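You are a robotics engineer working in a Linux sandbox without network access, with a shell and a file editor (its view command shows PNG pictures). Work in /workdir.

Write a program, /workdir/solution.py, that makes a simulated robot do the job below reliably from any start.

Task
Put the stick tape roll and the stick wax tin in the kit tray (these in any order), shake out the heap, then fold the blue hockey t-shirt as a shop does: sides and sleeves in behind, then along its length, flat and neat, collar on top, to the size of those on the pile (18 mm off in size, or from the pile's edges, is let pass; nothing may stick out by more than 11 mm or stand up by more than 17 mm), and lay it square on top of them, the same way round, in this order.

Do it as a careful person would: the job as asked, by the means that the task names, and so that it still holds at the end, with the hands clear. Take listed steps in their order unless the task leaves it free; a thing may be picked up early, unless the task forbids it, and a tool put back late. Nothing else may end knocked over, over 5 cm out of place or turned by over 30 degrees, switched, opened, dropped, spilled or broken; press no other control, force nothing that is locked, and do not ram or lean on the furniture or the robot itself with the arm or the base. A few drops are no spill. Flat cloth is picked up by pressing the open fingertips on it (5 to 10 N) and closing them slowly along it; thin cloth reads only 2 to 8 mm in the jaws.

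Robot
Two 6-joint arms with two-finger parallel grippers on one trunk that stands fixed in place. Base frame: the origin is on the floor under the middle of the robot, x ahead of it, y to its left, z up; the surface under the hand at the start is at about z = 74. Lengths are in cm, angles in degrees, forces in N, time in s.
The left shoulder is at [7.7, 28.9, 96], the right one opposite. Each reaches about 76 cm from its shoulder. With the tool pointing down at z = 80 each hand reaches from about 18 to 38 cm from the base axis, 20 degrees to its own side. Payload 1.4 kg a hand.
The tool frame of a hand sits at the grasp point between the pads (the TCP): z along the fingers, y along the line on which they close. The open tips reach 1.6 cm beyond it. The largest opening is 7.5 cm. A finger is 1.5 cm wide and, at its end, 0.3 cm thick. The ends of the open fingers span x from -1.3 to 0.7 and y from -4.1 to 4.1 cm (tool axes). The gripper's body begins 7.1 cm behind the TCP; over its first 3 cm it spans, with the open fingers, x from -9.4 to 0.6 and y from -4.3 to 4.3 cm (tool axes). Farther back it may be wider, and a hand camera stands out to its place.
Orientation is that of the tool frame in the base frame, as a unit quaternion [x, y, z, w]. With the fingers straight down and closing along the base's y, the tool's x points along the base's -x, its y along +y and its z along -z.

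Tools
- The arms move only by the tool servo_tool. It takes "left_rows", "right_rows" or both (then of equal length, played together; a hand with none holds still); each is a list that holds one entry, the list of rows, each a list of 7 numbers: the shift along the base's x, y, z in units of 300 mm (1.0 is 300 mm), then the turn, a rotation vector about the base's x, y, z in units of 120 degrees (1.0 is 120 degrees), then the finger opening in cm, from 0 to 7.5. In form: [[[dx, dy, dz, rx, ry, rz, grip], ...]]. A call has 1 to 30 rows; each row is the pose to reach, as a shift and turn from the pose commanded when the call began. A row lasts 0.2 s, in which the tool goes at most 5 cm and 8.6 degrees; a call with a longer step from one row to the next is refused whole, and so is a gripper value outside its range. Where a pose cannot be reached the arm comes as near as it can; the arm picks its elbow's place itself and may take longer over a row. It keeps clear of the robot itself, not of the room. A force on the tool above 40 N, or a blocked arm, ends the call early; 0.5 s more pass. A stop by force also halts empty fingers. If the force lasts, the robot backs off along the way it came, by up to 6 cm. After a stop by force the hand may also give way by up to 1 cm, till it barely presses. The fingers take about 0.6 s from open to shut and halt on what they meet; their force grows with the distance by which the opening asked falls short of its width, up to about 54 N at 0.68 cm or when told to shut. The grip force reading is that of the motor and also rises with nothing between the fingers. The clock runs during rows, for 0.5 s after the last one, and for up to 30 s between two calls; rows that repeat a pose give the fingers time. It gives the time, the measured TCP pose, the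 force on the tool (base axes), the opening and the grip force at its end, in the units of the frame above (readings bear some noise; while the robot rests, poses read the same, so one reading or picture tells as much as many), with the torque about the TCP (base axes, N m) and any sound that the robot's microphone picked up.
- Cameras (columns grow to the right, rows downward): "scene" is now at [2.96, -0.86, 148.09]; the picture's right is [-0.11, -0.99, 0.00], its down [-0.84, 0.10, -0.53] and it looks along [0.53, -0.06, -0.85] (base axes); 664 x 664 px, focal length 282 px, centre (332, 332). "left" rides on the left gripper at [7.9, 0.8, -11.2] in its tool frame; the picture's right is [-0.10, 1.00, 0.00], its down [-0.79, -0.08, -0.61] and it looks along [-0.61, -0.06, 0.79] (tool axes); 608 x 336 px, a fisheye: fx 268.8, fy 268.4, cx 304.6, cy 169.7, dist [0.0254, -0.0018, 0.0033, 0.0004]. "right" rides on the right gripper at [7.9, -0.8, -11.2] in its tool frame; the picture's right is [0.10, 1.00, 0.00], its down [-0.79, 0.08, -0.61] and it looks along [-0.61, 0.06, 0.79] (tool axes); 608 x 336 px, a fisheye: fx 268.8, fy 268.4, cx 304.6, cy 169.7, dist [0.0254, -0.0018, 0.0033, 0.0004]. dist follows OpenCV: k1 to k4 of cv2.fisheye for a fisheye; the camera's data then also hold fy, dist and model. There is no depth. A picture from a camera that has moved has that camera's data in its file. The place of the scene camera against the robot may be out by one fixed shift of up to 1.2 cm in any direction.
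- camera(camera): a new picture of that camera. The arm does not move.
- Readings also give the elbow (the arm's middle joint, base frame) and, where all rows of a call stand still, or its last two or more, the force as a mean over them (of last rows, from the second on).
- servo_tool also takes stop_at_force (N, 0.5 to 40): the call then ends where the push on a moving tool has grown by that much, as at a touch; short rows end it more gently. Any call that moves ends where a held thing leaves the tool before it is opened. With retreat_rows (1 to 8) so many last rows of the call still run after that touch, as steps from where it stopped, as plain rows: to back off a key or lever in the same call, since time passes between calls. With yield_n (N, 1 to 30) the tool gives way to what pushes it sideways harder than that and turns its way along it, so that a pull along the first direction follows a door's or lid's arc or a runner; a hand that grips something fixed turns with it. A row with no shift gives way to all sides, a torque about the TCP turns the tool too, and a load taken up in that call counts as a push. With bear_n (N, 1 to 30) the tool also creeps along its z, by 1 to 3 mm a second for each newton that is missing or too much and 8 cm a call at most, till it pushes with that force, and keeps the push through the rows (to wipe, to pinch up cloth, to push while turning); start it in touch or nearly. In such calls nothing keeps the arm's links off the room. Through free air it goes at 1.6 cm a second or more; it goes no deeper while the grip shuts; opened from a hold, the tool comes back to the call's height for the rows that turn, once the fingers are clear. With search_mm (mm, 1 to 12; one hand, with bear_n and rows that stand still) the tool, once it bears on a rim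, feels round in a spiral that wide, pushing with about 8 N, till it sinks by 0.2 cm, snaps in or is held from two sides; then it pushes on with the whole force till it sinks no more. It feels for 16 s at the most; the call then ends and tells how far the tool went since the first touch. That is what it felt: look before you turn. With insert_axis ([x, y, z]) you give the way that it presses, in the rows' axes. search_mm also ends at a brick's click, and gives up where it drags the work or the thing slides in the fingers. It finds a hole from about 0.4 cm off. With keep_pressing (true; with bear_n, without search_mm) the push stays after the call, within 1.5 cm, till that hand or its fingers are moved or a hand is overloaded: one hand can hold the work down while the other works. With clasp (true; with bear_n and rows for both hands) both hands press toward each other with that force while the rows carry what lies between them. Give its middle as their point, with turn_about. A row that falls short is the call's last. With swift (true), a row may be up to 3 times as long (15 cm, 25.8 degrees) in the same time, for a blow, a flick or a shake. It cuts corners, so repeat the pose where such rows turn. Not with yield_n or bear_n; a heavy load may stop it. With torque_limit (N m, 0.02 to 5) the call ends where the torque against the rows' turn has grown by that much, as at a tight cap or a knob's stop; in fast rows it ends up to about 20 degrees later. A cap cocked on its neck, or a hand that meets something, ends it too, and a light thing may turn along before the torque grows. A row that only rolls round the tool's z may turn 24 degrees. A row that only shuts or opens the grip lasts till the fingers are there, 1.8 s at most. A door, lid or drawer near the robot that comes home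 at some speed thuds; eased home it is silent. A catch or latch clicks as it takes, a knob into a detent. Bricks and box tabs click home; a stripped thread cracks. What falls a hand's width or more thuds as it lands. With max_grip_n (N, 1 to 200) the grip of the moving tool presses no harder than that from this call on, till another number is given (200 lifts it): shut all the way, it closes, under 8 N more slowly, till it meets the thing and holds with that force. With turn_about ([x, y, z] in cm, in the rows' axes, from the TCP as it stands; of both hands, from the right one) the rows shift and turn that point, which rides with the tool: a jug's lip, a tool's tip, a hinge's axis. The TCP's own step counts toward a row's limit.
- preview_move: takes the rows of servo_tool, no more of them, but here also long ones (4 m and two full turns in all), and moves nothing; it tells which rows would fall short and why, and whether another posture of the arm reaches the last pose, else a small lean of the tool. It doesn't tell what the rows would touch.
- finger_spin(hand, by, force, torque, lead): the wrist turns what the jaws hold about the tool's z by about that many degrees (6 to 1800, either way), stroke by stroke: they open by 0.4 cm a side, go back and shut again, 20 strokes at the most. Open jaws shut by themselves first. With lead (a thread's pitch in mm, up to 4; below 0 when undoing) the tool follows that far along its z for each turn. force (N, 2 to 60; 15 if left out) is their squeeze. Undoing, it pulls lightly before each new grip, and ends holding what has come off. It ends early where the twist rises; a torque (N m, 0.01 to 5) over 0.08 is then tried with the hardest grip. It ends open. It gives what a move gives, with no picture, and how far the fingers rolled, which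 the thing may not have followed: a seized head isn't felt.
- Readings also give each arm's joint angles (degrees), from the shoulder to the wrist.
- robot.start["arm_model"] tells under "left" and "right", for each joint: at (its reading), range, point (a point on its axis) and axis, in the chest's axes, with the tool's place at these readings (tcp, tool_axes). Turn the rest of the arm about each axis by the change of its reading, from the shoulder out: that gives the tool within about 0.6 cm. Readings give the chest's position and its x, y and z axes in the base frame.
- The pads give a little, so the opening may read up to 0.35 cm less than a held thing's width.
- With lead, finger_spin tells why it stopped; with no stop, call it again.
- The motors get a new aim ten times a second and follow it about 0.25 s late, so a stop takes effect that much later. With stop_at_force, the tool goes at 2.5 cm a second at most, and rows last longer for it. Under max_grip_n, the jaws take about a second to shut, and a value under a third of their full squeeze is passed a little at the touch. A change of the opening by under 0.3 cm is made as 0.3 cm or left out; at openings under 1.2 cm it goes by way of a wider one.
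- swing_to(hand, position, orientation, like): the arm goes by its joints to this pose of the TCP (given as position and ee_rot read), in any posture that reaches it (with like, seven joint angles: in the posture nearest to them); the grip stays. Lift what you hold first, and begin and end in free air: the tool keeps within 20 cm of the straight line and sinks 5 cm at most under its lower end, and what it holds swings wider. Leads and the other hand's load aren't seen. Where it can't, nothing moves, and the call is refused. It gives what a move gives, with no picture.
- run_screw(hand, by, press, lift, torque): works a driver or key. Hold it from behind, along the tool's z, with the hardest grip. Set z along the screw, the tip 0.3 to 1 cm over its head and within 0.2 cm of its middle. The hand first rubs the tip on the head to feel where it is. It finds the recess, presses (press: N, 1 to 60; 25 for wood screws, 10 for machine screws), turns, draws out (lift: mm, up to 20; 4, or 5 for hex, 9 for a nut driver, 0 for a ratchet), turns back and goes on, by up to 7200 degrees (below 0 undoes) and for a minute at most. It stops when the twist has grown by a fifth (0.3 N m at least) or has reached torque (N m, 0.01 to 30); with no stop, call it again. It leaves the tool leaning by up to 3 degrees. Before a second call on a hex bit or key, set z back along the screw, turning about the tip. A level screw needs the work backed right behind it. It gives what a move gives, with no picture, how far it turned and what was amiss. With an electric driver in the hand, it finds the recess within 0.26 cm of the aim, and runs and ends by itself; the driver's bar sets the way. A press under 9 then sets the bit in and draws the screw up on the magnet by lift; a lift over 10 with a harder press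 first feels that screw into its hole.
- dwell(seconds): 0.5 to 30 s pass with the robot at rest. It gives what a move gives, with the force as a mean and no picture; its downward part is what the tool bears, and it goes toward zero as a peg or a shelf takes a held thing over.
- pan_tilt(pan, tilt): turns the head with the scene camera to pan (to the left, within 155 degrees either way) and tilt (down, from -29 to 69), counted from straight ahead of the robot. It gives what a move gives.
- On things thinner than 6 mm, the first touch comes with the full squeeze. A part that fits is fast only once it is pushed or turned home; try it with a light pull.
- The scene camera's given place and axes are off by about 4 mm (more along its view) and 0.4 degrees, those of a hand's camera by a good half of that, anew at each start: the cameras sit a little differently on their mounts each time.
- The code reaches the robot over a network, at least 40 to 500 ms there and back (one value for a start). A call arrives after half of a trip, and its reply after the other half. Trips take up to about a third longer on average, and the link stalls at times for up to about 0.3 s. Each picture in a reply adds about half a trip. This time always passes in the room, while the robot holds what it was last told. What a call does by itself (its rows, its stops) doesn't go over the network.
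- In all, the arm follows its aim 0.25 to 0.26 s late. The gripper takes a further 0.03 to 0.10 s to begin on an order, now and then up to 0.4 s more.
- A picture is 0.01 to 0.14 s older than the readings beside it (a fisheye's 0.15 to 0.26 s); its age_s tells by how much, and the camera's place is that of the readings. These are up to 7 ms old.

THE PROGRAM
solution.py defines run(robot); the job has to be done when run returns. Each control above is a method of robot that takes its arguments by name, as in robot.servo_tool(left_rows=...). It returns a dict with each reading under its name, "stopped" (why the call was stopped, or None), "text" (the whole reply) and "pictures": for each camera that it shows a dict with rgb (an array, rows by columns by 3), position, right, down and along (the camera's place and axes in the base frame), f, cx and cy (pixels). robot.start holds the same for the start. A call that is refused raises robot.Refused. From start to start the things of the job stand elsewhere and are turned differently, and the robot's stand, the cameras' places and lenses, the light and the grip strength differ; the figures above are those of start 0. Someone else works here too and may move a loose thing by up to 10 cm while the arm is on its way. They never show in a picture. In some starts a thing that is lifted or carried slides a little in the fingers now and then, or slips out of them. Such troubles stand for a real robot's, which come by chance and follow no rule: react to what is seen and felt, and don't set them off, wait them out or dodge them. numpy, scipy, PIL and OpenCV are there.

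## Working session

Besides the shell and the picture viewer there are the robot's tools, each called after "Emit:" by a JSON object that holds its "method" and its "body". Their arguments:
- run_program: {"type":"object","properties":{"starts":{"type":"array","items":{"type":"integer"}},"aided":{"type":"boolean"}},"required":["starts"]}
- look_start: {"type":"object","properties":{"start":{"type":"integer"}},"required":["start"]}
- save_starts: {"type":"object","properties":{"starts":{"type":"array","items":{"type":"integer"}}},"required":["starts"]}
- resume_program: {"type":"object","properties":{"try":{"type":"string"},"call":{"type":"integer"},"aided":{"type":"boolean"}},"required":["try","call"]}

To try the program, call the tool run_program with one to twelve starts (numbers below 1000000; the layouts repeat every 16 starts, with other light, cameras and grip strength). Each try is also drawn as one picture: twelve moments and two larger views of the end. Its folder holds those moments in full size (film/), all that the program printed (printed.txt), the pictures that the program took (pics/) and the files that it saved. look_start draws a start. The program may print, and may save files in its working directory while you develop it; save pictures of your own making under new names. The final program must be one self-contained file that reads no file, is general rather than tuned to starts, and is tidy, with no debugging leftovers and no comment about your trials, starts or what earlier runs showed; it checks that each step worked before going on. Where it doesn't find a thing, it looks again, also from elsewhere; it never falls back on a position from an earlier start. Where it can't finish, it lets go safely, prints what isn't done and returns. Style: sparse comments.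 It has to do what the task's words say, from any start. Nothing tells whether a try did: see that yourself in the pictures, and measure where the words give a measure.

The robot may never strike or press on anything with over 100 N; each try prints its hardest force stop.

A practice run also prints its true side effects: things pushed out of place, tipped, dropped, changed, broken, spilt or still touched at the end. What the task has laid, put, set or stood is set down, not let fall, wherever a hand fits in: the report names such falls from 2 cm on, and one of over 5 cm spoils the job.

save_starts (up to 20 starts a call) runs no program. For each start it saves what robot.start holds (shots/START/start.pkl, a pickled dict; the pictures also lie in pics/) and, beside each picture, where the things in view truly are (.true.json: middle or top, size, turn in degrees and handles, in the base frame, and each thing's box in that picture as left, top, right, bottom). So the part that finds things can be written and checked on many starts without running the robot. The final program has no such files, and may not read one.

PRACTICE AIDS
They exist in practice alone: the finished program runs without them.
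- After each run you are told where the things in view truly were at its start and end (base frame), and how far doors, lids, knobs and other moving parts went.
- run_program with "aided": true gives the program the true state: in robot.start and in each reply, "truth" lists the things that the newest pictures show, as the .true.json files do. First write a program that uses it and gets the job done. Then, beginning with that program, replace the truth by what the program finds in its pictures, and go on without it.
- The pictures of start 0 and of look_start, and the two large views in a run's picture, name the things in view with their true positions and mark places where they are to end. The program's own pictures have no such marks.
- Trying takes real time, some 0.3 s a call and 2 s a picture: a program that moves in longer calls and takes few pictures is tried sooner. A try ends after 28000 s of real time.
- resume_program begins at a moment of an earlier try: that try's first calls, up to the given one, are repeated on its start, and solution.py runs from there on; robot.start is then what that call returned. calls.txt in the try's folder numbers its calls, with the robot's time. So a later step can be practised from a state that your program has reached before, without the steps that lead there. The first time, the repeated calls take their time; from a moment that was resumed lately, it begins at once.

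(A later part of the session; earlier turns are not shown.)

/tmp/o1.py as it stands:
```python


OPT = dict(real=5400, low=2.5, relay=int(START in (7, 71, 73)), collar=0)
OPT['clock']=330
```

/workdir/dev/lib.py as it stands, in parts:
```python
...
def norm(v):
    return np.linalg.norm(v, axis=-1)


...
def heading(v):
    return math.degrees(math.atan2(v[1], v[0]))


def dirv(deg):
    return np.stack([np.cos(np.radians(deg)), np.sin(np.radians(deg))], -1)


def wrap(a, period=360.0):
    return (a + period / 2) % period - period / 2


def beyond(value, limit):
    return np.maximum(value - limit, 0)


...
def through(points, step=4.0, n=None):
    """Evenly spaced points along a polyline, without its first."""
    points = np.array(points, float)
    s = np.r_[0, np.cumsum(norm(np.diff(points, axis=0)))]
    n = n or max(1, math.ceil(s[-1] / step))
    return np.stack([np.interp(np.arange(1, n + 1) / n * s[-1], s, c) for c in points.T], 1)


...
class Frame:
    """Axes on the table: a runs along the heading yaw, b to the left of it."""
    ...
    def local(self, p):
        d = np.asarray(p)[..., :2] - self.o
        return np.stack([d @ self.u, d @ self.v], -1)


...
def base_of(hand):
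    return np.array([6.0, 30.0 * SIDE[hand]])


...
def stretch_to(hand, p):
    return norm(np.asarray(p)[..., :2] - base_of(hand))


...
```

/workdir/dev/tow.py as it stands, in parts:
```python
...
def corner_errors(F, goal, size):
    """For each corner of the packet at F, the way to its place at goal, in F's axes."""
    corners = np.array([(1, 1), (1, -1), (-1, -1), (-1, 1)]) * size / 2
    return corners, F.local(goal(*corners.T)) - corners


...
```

View /workdir/v/a.png

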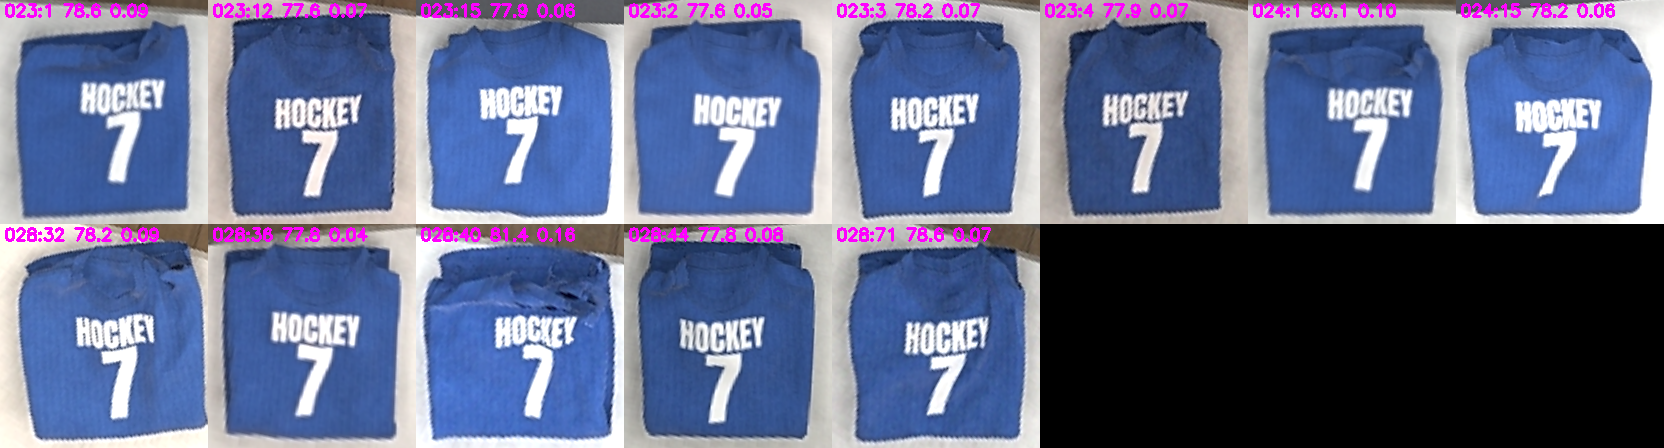

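```bash
cd /workdir; cat > /tmp/towsim.py <<'E'
import os,sys
os.environ['MODS']='lib vis things moves fold heap tow'
exec(open('/workdir/dev/all.py').read())
P=[(48.8,-54.2,-6.1,29),(46.2,-72.2,26.2,24),(49.1,-68,2.3,23.7),(42.3,-61.7,15.4,23.5),(56.7,-68.8,-3.6,29),(58.6,-61,-20.3,24.5),(60.4,-55.9,-22,28),(42.3,-70.7,-25.8,23),(40,-61,-3,23.5),(55.2,-63.2,-22.2,27.7),(47,-74,-4.7,28),(37.1,-80.4,12.3,19)]
class A: pass
def path(A,start,goal,trail,W=6,reach=70):
    t=np.linspace(0,1,41); distance=norm(goal[0]-start[0])
    def roll(q):
        headings=np.interp(t,np.linspace(0,1,9),[start[1],*q[1:],goal[1]])
        steps=dirv((headings[1:]+headings[:-1])/2)*q[0]/40
        points=start[0]+np.r_[[[0,0]],np.cumsum(steps,0)]
        return points+trail*dirv(headings),headings,points
    def residuals(q):
        hand,headings,points=roll(q)
        late=1+2*np.clip(1.5-(1-t[1:])*distance/16,0,1)
        return np.r_[W*(points[-1]-goal[0]),2*beyond(stretch_to('right',hand),reach),0.15*(q[0]-distance),0.06*late*np.diff(headings),beyond(min(A.edge+8,start[0][0]),points[:,0])]
    bearing=goal[1]+np.clip(wrap(heading(goal[0]-start[0])-goal[1]),-8*distance,8*distance)
    guess=np.interp(np.arange(1,8),(0,3,5,8),(start[1],bearing,bearing,goal[1]))
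    bounds=([0,*(guess-30-2*distance)],[1.6*distance+5,*(guess+30+2*distance)])
    return roll(least_squares(residuals,[distance+.01,*guess],bounds=bounds,xtol=1e-3,ftol=1e-3).x)
def trial(p,seed,new,G=77,lead=3.5,gain=1.0,W=6,stops=(40,27,19,13,8,4),trims=2):
    rng=np.random.default_rng(seed); A.edge=p[3]; size=np.array([23.7,21.2]); goal=Frame(p[:2],p[2])
    held=(1.7,3.0)-size/2; reach,slant=norm(held),heading(held); trail=reach+G/reach
    F=Frame((A.edge+12+rng.uniform(0,3),rng.uniform(-6,3)),rng.uniform(175,197))
    Lt,Lp=rng.uniform(17.5,21),rng.uniform(14.5,19); side=rng.normal(0,0.03)
    S=dict(h=F(*held),a=F.yaw+slant,turn=0)
    def true(): return Frame(S['h']-reach*dirv(S['a']),S['a']-slant)
    def pull(to):
        for q in through([S['h'],to],0.5):
            d=q-S['h']; dist=norm(true().o-goal.o); L=np.interp(dist,(9,18),(Lp,Lt))
            da=math.degrees((d@dirv(S['a']+90)+side*norm(d)*(dist<25))/L)+rng.normal(0,0.5)*norm(d)**.5
            S['a']+=da; S['h']=q; S['turn']+=abs(da)
    def see(final=False):
        T=true(); up=np.interp(norm(T.o-goal.o),(3,12),(0,2.5))
        return Frame(T.o+up*dirv(S['a'])+(Frame((0,0),T.yaw)(rng.normal(0,1.0),rng.normal(0,0.35)) if final else rng.normal(0,0.8,2)),T.yaw+rng.normal(0,2 if final else 3.5))
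    def trailing(P,lead=0.0): return P(*held)-trail*dirv(P.yaw+slant-lead),P.yaw+slant-lead
    old=[32,15,7,0]; looks=0
    for i in range(10):
        hand,headings,points=path(A,trailing(F),trailing(goal,lead),trail,W)
        if new:
            left=np.r_[np.cumsum(norm(np.diff(hand,axis=0))[::-1])[::-1],0]
            stop=next((d for d in stops if d<left[0]-3),0)
        else:
            stop=old[i]; left=np.linspace(1,0,len(points))*norm(np.diff(points,axis=0)).sum()
        n=max(int((left>=stop).sum()),2)
        hand+=S['h']-hand[0]; hand=base_of('right')+(hand-base_of('right'))*np.minimum(1,71/stretch_to('right',hand))[:,None]
        for q in hand[1:n]: pull(q)
        guess=Frame(points[n-1]+(trail-reach)*dirv(headings[n-1]),headings[n-1]-slant); seen=see(stop<5); looks+=1
        g=1.0 if stop>30 else gain
        F=guess if rng.random()<0.1 else Frame(guess.o+g*(seen.o-guess.o),guess.yaw+g*(seen.yaw-guess.yaw))
        if not stop: break
    for _ in range(trims):
        along,across=Frame(F.o,F.yaw+slant).local(goal.o); share=(trail-reach)/trail
        swing=(across*share+math.radians(goal.yaw-F.yaw)*trail*0.35)/(share**2+0.35)
        shift=Frame((0,0),F.yaw+slant)(np.clip(along,0,3.0),0.8*swing)
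        if norm(shift)<0.6: break
        pull(S['h']+shift*min(1,4/norm(shift))); F=see(True)
    T=true(); return np.abs(corner_errors(T,goal,size)[1]).max(),looks,S['turn']
for name,k in eval(sys.argv[1]):
    r=np.array([[trial(p,s*50+i,**k) for s in range(8)] for i,p in enumerate(P)])
    print(name,'mean',r[...,0].mean(1),'all %.2f  p(<1.5) %.2f p(<1.8) %.2f looks %.1f turn %.0f'%(r[...,0].mean(),(r[...,0]<1.5).mean(),(r[...,0]<1.8).mean(),r[...,1].mean(),r[...,2].mean()),flush=True)
E
(OMP_NUM_THREADS=1 timeout 550 python3 /tmp/towsim.py "[('old',dict(new=0)),('old0',dict(new=0,lead=0)),('n1',dict(new=1,lead=0,G=60,gain=0.65)),('n2',dict(new=1,lead=0,G=60,gain=1))]" & OMP_NUM_THREADS=1 timeout 550 python3 /tmp/towsim.py "[('n3',dict(new=1,lead=0,G=60,gain=0.65,W=2.5)),('n4',dict(new=1,lead=0,G=45,gain=0.65,W=4)),('n5',dict(new=1,lead=0,G=60,gain=0.5,W=4,stops=(40,25,16,10,5)))]"; wait)
```

```text
old mean [2.5 2.2 2.1 2.1 1.4 3.5 3.3 2.3 1.6 3.2 2.4 2. ] all 2.38  p(<1.5) 0.29 p(<1.8) 0.39 looks 4.0 turn 232
n3 mean [1.  1.2 1.3 1.3 1.  2.6 2.5 1.1 0.9 1.2 1.4 1.1] all 1.39  p(<1.5) 0.71 p(<1.8) 0.85 looks 8.6 turn 231
old0 mean [1.3 1.5 1.3 1.6 1.3 2.3 2.3 1.8 1.5 1.9 1.6 1.3] all 1.66  p(<1.5) 0.50 p(<1.8) 0.67 looks 4.0 turn 227
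n4 mean [1.2 1.1 2.  1.5 1.1 1.4 3.5 2.1 1.4 2.1 1.2 1.2] all 1.67  p(<1.5) 0.68 p(<1.8) 0.77 looks 8.8 turn 239
n1 mean [1.5 0.9 1.2 1.2 2.6 1.9 2.2 3.5 1.6 3.  1.8 1.2] all 1.89  p(<1.5) 0.64 p(<1.8) 0.73 looks 8.8 turn 245
n5 mean [1.2 1.3 1.7 1.7 1.2 1.5 1.7 2.1 3.3 1.4 1.2 1.4] all 1.65  p(<1.5) 0.55 p(<1.8) 0.67 looks 7.6 turn 235
n2 mean [3.1 1.5 2.4 1.7 1.3 1.9 3.7 4.1 1.2 2.5 1.9 1.4] all 2.23  p(<1.5) 0.60 p(<1.8) 0.68 looks 9.3 turn 256
```

```bash
cd /workdir; python3 - <<'E'
s=open('/tmp/towsim.py').read()
s=s.replace("bearing=goal[1]+np.clip(wrap(heading(goal[0]-start[0])-goal[1]),-8*distance,8*distance)","bearing=goal[1]+np.clip(wrap(heading(goal[0]-start[0])-goal[1]),-K*distance,K*distance)")
s=s.replace("bounds=([0,*(guess-30-2*distance)],[1.6*distance+5,*(guess+30+2*distance)])","bounds=([0,*[goal[1]-1-K*distance+min(0,start[1]-goal[1])]*7],[1.6*distance+5,*[goal[1]+1+K*distance+max(0,start[1]-goal[1])]*7])")
s=s.replace("def path(A,start,goal,trail,W=6,reach=70):","def path(A,start,goal,trail,W=6,K=3,reach=70):").replace("trail,W)\n","trail,W,K)\n").replace("trims=2):","trims=2,K=3):")
s=s.replace("r[...,2].mean()),flush","r[...,2].mean()),np.sort(r[...,0].ravel())[-5:],flush").replace("range(8)]","range(10)]")
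open('/tmp/towsim.py','w').write(s)
E
(OMP_NUM_THREADS=1 timeout 570 python3 /tmp/towsim.py "[('a',dict(new=1,lead=0,G=60,gain=0.65,W=2.5,K=3)),('b',dict(new=1,lead=0,G=60,gain=0.65,W=2.5,K=1.8)),('c',dict(new=1,lead=0,G=60,gain=0.65,W=1.3,K=3)),('g',dict(new=1,lead=1.5,G=60,gain=0.65,W=2.5,K=2.5))]" & OMP_NUM_THREADS=1 timeout 570 python3 /tmp/towsim.py "[('d',dict(new=1,lead=0,G=45,gain=0.65,W=2.5,K=2.5)),('e',dict(new=1,lead=0,G=77,gain=0.65,W=2.5,K=2.5)),('f',dict(new=1,lead=0,G=60,gain=0.65,W=2.5,K=2.5,stops=(40,25,16,10,5),trims=3))]"; wait)
```

```text
d mean [1.3 1.2 1.6 1.5 1.5 1.2 2.8 1.5 1.3 1.5 1.2 1. ] all 1.46  p(<1.5) 0.63 p(<1.8) 0.74 looks 8.3 turn 221 [3.5 3.7 4.  4.6 5.8]
a mean [0.9 1.2 1.  1.3 1.2 1.5 2.2 1.6 1.1 1.2 1.4 1.1] all 1.32  p(<1.5) 0.66 p(<1.8) 0.78 looks 8.4 turn 227 [3.  3.  3.3 3.3 4.2]
e mean [0.9 0.9 0.8 0.8 1.5 1.8 1.6 1.1 1.1 1.7 1.1 1.1] all 1.20  p(<1.5) 0.79 p(<1.8) 0.85 looks 8.3 turn 228 [3.  3.3 3.8 4.6 4.7]
b mean [0.8 1.1 1.1 1.1 1.2 1.2 1.9 1.7 1.2 1.2 1.2 1. ] all 1.22  p(<1.5) 0.70 p(<1.8) 0.81 looks 8.2 turn 221 [2.8 3.2 3.4 3.5 3.6]
c mean [1.  1.2 1.4 0.9 1.2 1.3 2.3 1.8 1.1 1.3 0.9 1.2] all 1.29  p(<1.5) 0.68 p(<1.8) 0.78 looks 7.8 turn 217 [3.1 3.5 3.5 3.6 4.3]
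f mean [1.1 1.4 1.2 1.3 1.1 1.4 2.1 1.2 1.2 1.6 1.2 1.2] all 1.33  p(<1.5) 0.66 p(<1.8) 0.78 looks 7.2 turn 224 [2.8 3.  3.7 4.  4.6]
g mean [1.5 1.4 1.1 1.3 1.4 1.2 1.4 1.6 1.  1.6 1.3 1.1] all 1.32  p(<1.5) 0.65 p(<1.8) 0.79 looks 8.2 turn 224 [2.5 2.8 2.8 2.9 3.8]
```

```bash
cd /workdir; cp -r dev dev_old9; wc -l dev/*.py; cat dev/mk.sh; cat dev/o1.py; cat dev/main.py
```

```text
    24 dev/all.py
    84 dev/common.py
   105 dev/dbg.py
    32 dev/e1.py
     6 dev/e2.py
    30 dev/e3.py
    46 dev/e4.py
   212 dev/e5.py
   243 dev/e6.py
    23 dev/e7.py
    20 dev/e8.py
    19 dev/e9.py
    15 dev/fin.py
    29 dev/fin2.py
    30 dev/fitcol.py
    31 dev/fitcol2.py
    17 dev/fitcol3.py
    25 dev/fitcol4.py
    37 dev/fitcol5.py
    16 dev/fitcol6.py
   256 dev/fold.py
   245 dev/heap.py
   388 dev/lib.py
   119 dev/main.py
     2 dev/matplotlib_free.py
   138 dev/mock.py
   176 dev/moves.py
     3 dev/o1.py
     3 dev/o2.py
    42 dev/probe.py
    15 dev/probe2.py
    36 dev/probe_old.py
    19 dev/show.py
     3 dev/sub.py
    10 dev/t2.py
    13 dev/t_things.py
     6 dev/t_vis.py
   247 dev/things.py
   153 dev/tow.py
    18 dev/util.py
    10 dev/v1.py
     7 dev/v2.py
   459 dev/vis.py
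  3412 total
#!/bin/bash
cd /workdir/dev; cat lib.py vis.py things.py moves.py fold.py heap.py tow.py dbg.py main.py "$@" > ../solution.py; python3 -c "import ast;ast.parse(open('../solution.py').read())"


OPT = dict(real=5400, low=2.5, relay=int(START in (7, 71, 73)), collar=0)


# ---------------------------------------------------------------- the job

LAST_FRESH_START = 900.0


def folded_step(A, view, mask, near, done):
    """The next step and its frame for a t-shirt that was last at near, if it shows a fold that came out well."""
    printed = print_area(view, mask, 1.2)
    points = GRID[view.cloth(1.2 if printed > 6 else 0.9)]
    along, overhangs = near.local(points)[:, 0], points[:, 0] < A.edge + 1
    cut = overhangs.any() and printed <= 6
    F, length, sides = oblong(points[along > min(along[overhangs].max() + 1, along.max() - 10)] if cut else points, near.yaw)
    widths = np.diff(sides)[:-1]
    log('OBLONG', F.o, F.yaw, length, 'print', printed, '\n', sides.T, np.diff(sides).T)  # DEV
    if 16.0 < widths.min() and widths.max() < 25:
        if printed > 6 and 20 < length < 27:
            return smooth_collar if printed < 54 and smooth_collar not in done[-2:-1] else measure_packet, F
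        if printed <= 6 and (25 if cut else 45) < length < 52:
            return fold_strip, Frame(F(length - LENGTH, 0), F.yaw)
    F, misfit = fit_shirt(mask, 1, near.yaw, ~overhang(A))
    log('FIT', 1, F.o, F.yaw, misfit, fold_line(view, F))  # DEV
    if printed <= 6 and misfit < 1.0 and all(b and 6 < b < 14.8 for b in fold_line(view, F)):
        return fold_second_side, F


def open_step(A, view, mask, done):
    """The next step and its frame for a t-shirt that lies open on its print, the collar away from the robot."""
    F, misfit = fit_shirt(mask, seen=~overhang(A))
    log('FIT', 0, F.o, F.yaw, misfit)  # DEV
    if print_area(view, mask, 1.2) > 6 or abs(F.yaw) > 30 or misfit > 3.2:
        return None
    if COUNT.get('laid', 0) < OPT.get('relay', 0): return lay_again, F  # DEV
    B, body_misfit = fit_body(mask, F, ~overhang(A))
    sleeves = [sleeve_end(mask, B, s)[1] for s in SIDE.values()]
    hem = sum(middling(cloth_ends(view, B(np.arange(4.0, 10), np.zeros(6)), s * B.v, 0.4, 24)) or 18.2 for s in SIDE.values())
    collar = collar_rise(mask, B)
    log('BODY', B.o, B.yaw, body_misfit, 'sleeves', np.array(sleeves), 'hem', hem, 'collar', collar)  # DEV
    if body_misfit < 1.8 and misfit > 0.45 and collar > OPT.get('collar', 1.6):
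        if 1.2 < min(sleeves) < 7.5 and done[-3:].count(tug_sleeves) < 2:
            return tug_sleeves, B
        if min(sleeves) > 6 and hem < OPT.get('hem', 34.5) and tug_hem not in done[-2:]:
            return tug_hem, B
    if misfit < 0.9 and collar > 1.6 and plan_first_side(A, F, None)[0] < 90:
        return fold_first_side, F
    return (lay_again, B) if body_misfit < 1.8 else None


def next_step(A, view, mask, near, done):
    """The step that the t-shirt is ready for, and its frame. near: its frame after the last step, if known."""
    if A.packet:
        guess, size = A.packet
        guesses = guess, Frame(GRID[view.cloth(1.5 + float(drape(A, guess.o)))].mean(0), guess.yaw)
        F, cover = max((fit_packet(view, G, size, lambda points: drape(A, points)) for G in guesses), key=lambda f: f[1])
        log('PACKET AT', F.o, F.yaw, cover)  # DEV
        A.packet = (F, size) if cover > 0.6 else None
        if A.packet:
            return square_up if norm(F.o - A.pile.o) < 8 else stack, F
    if near is not None and abs(near.yaw) > 20 and done[-1] in (shake_out, lay_again, spread):
        F, misfit = fit_yoke(mask, near, -np.sign(near.yaw), ~overhang(A))
        log('YOKE', F.o, F.yaw, misfit, print_area(view, mask, 1.2))  # DEV
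        if misfit < 0.9 and print_area(view, mask, 1.2) <= 6:
            return spread, F
    folding = near is not None and done[-1] not in (shake_out, lay_again, spread, tug_sleeves, tug_hem)
    return folding and folded_step(A, view, mask, near, done) or open_step(A, view, mask, done) or (shake_out, None)


def fold_and_stack(A):
    """Looks before each step, and starts over by shaking the t-shirt out if a fold has gone wrong."""
    F, failures, done = None, 0, []
    for _ in range(60):
        try:
            view = look_for(A, lambda view: view if area(view.plan('blue') & on_table(A)) > 30 else None)
            if view is None:
                return False
            mask = view.cloth(0.4)
            facts(A, 'look')  # DEV
            step, F = next_step(A, view, mask, F, done) if failures < 3 else (shake_out, None)
            mark(A, step.__name__, F)  # DEV
            if stop_here(A, step): return False  # DEV
            if step in (shake_out, lay_again) and A.last['clock'] > LAST_FRESH_START:
                return False
            done.append(step)
            F, failures = step(A, view, mask, F), 0
            if F is STACKED or done[-4:] == [square_up] * 4:
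                return True
        except Trouble as trouble:
            print('Trying again:', trouble)
            log('TROUBLE', trouble)  # DEV
            failures += 1
            recover(A)
    return False


def run(robot):
    log('WALL', time.time())  # DEV
    if START == 100: return  # DEV
    A = Arms(Counted(robot))
    try:
        A.park(angle=85)
        A.robot.pan_tilt(pan=HEAD[0], tilt=HEAD[1])
        A.edge, A.end = find_table(A.scene())
        A.pile = look_for(A, find_pile)
        log('edge', A.edge, A.end, OPT)
        log('left out', stow_both(A))
        try:
            log('DONE', fold_and_stack(A))
        except TimeUp:
            log('TIME UP')
            A.robot.limit = 1e9
            recover(A)
        A.robot.limit = 1e9
        if A.tray_home and not OPT.get('nohome'):
            log('HOME', bring_tray(A, [A.tray_home]))
        A.park()
    except Exception:
        log(traceback.format_exc())
        facts(A, 'fail', True)
```

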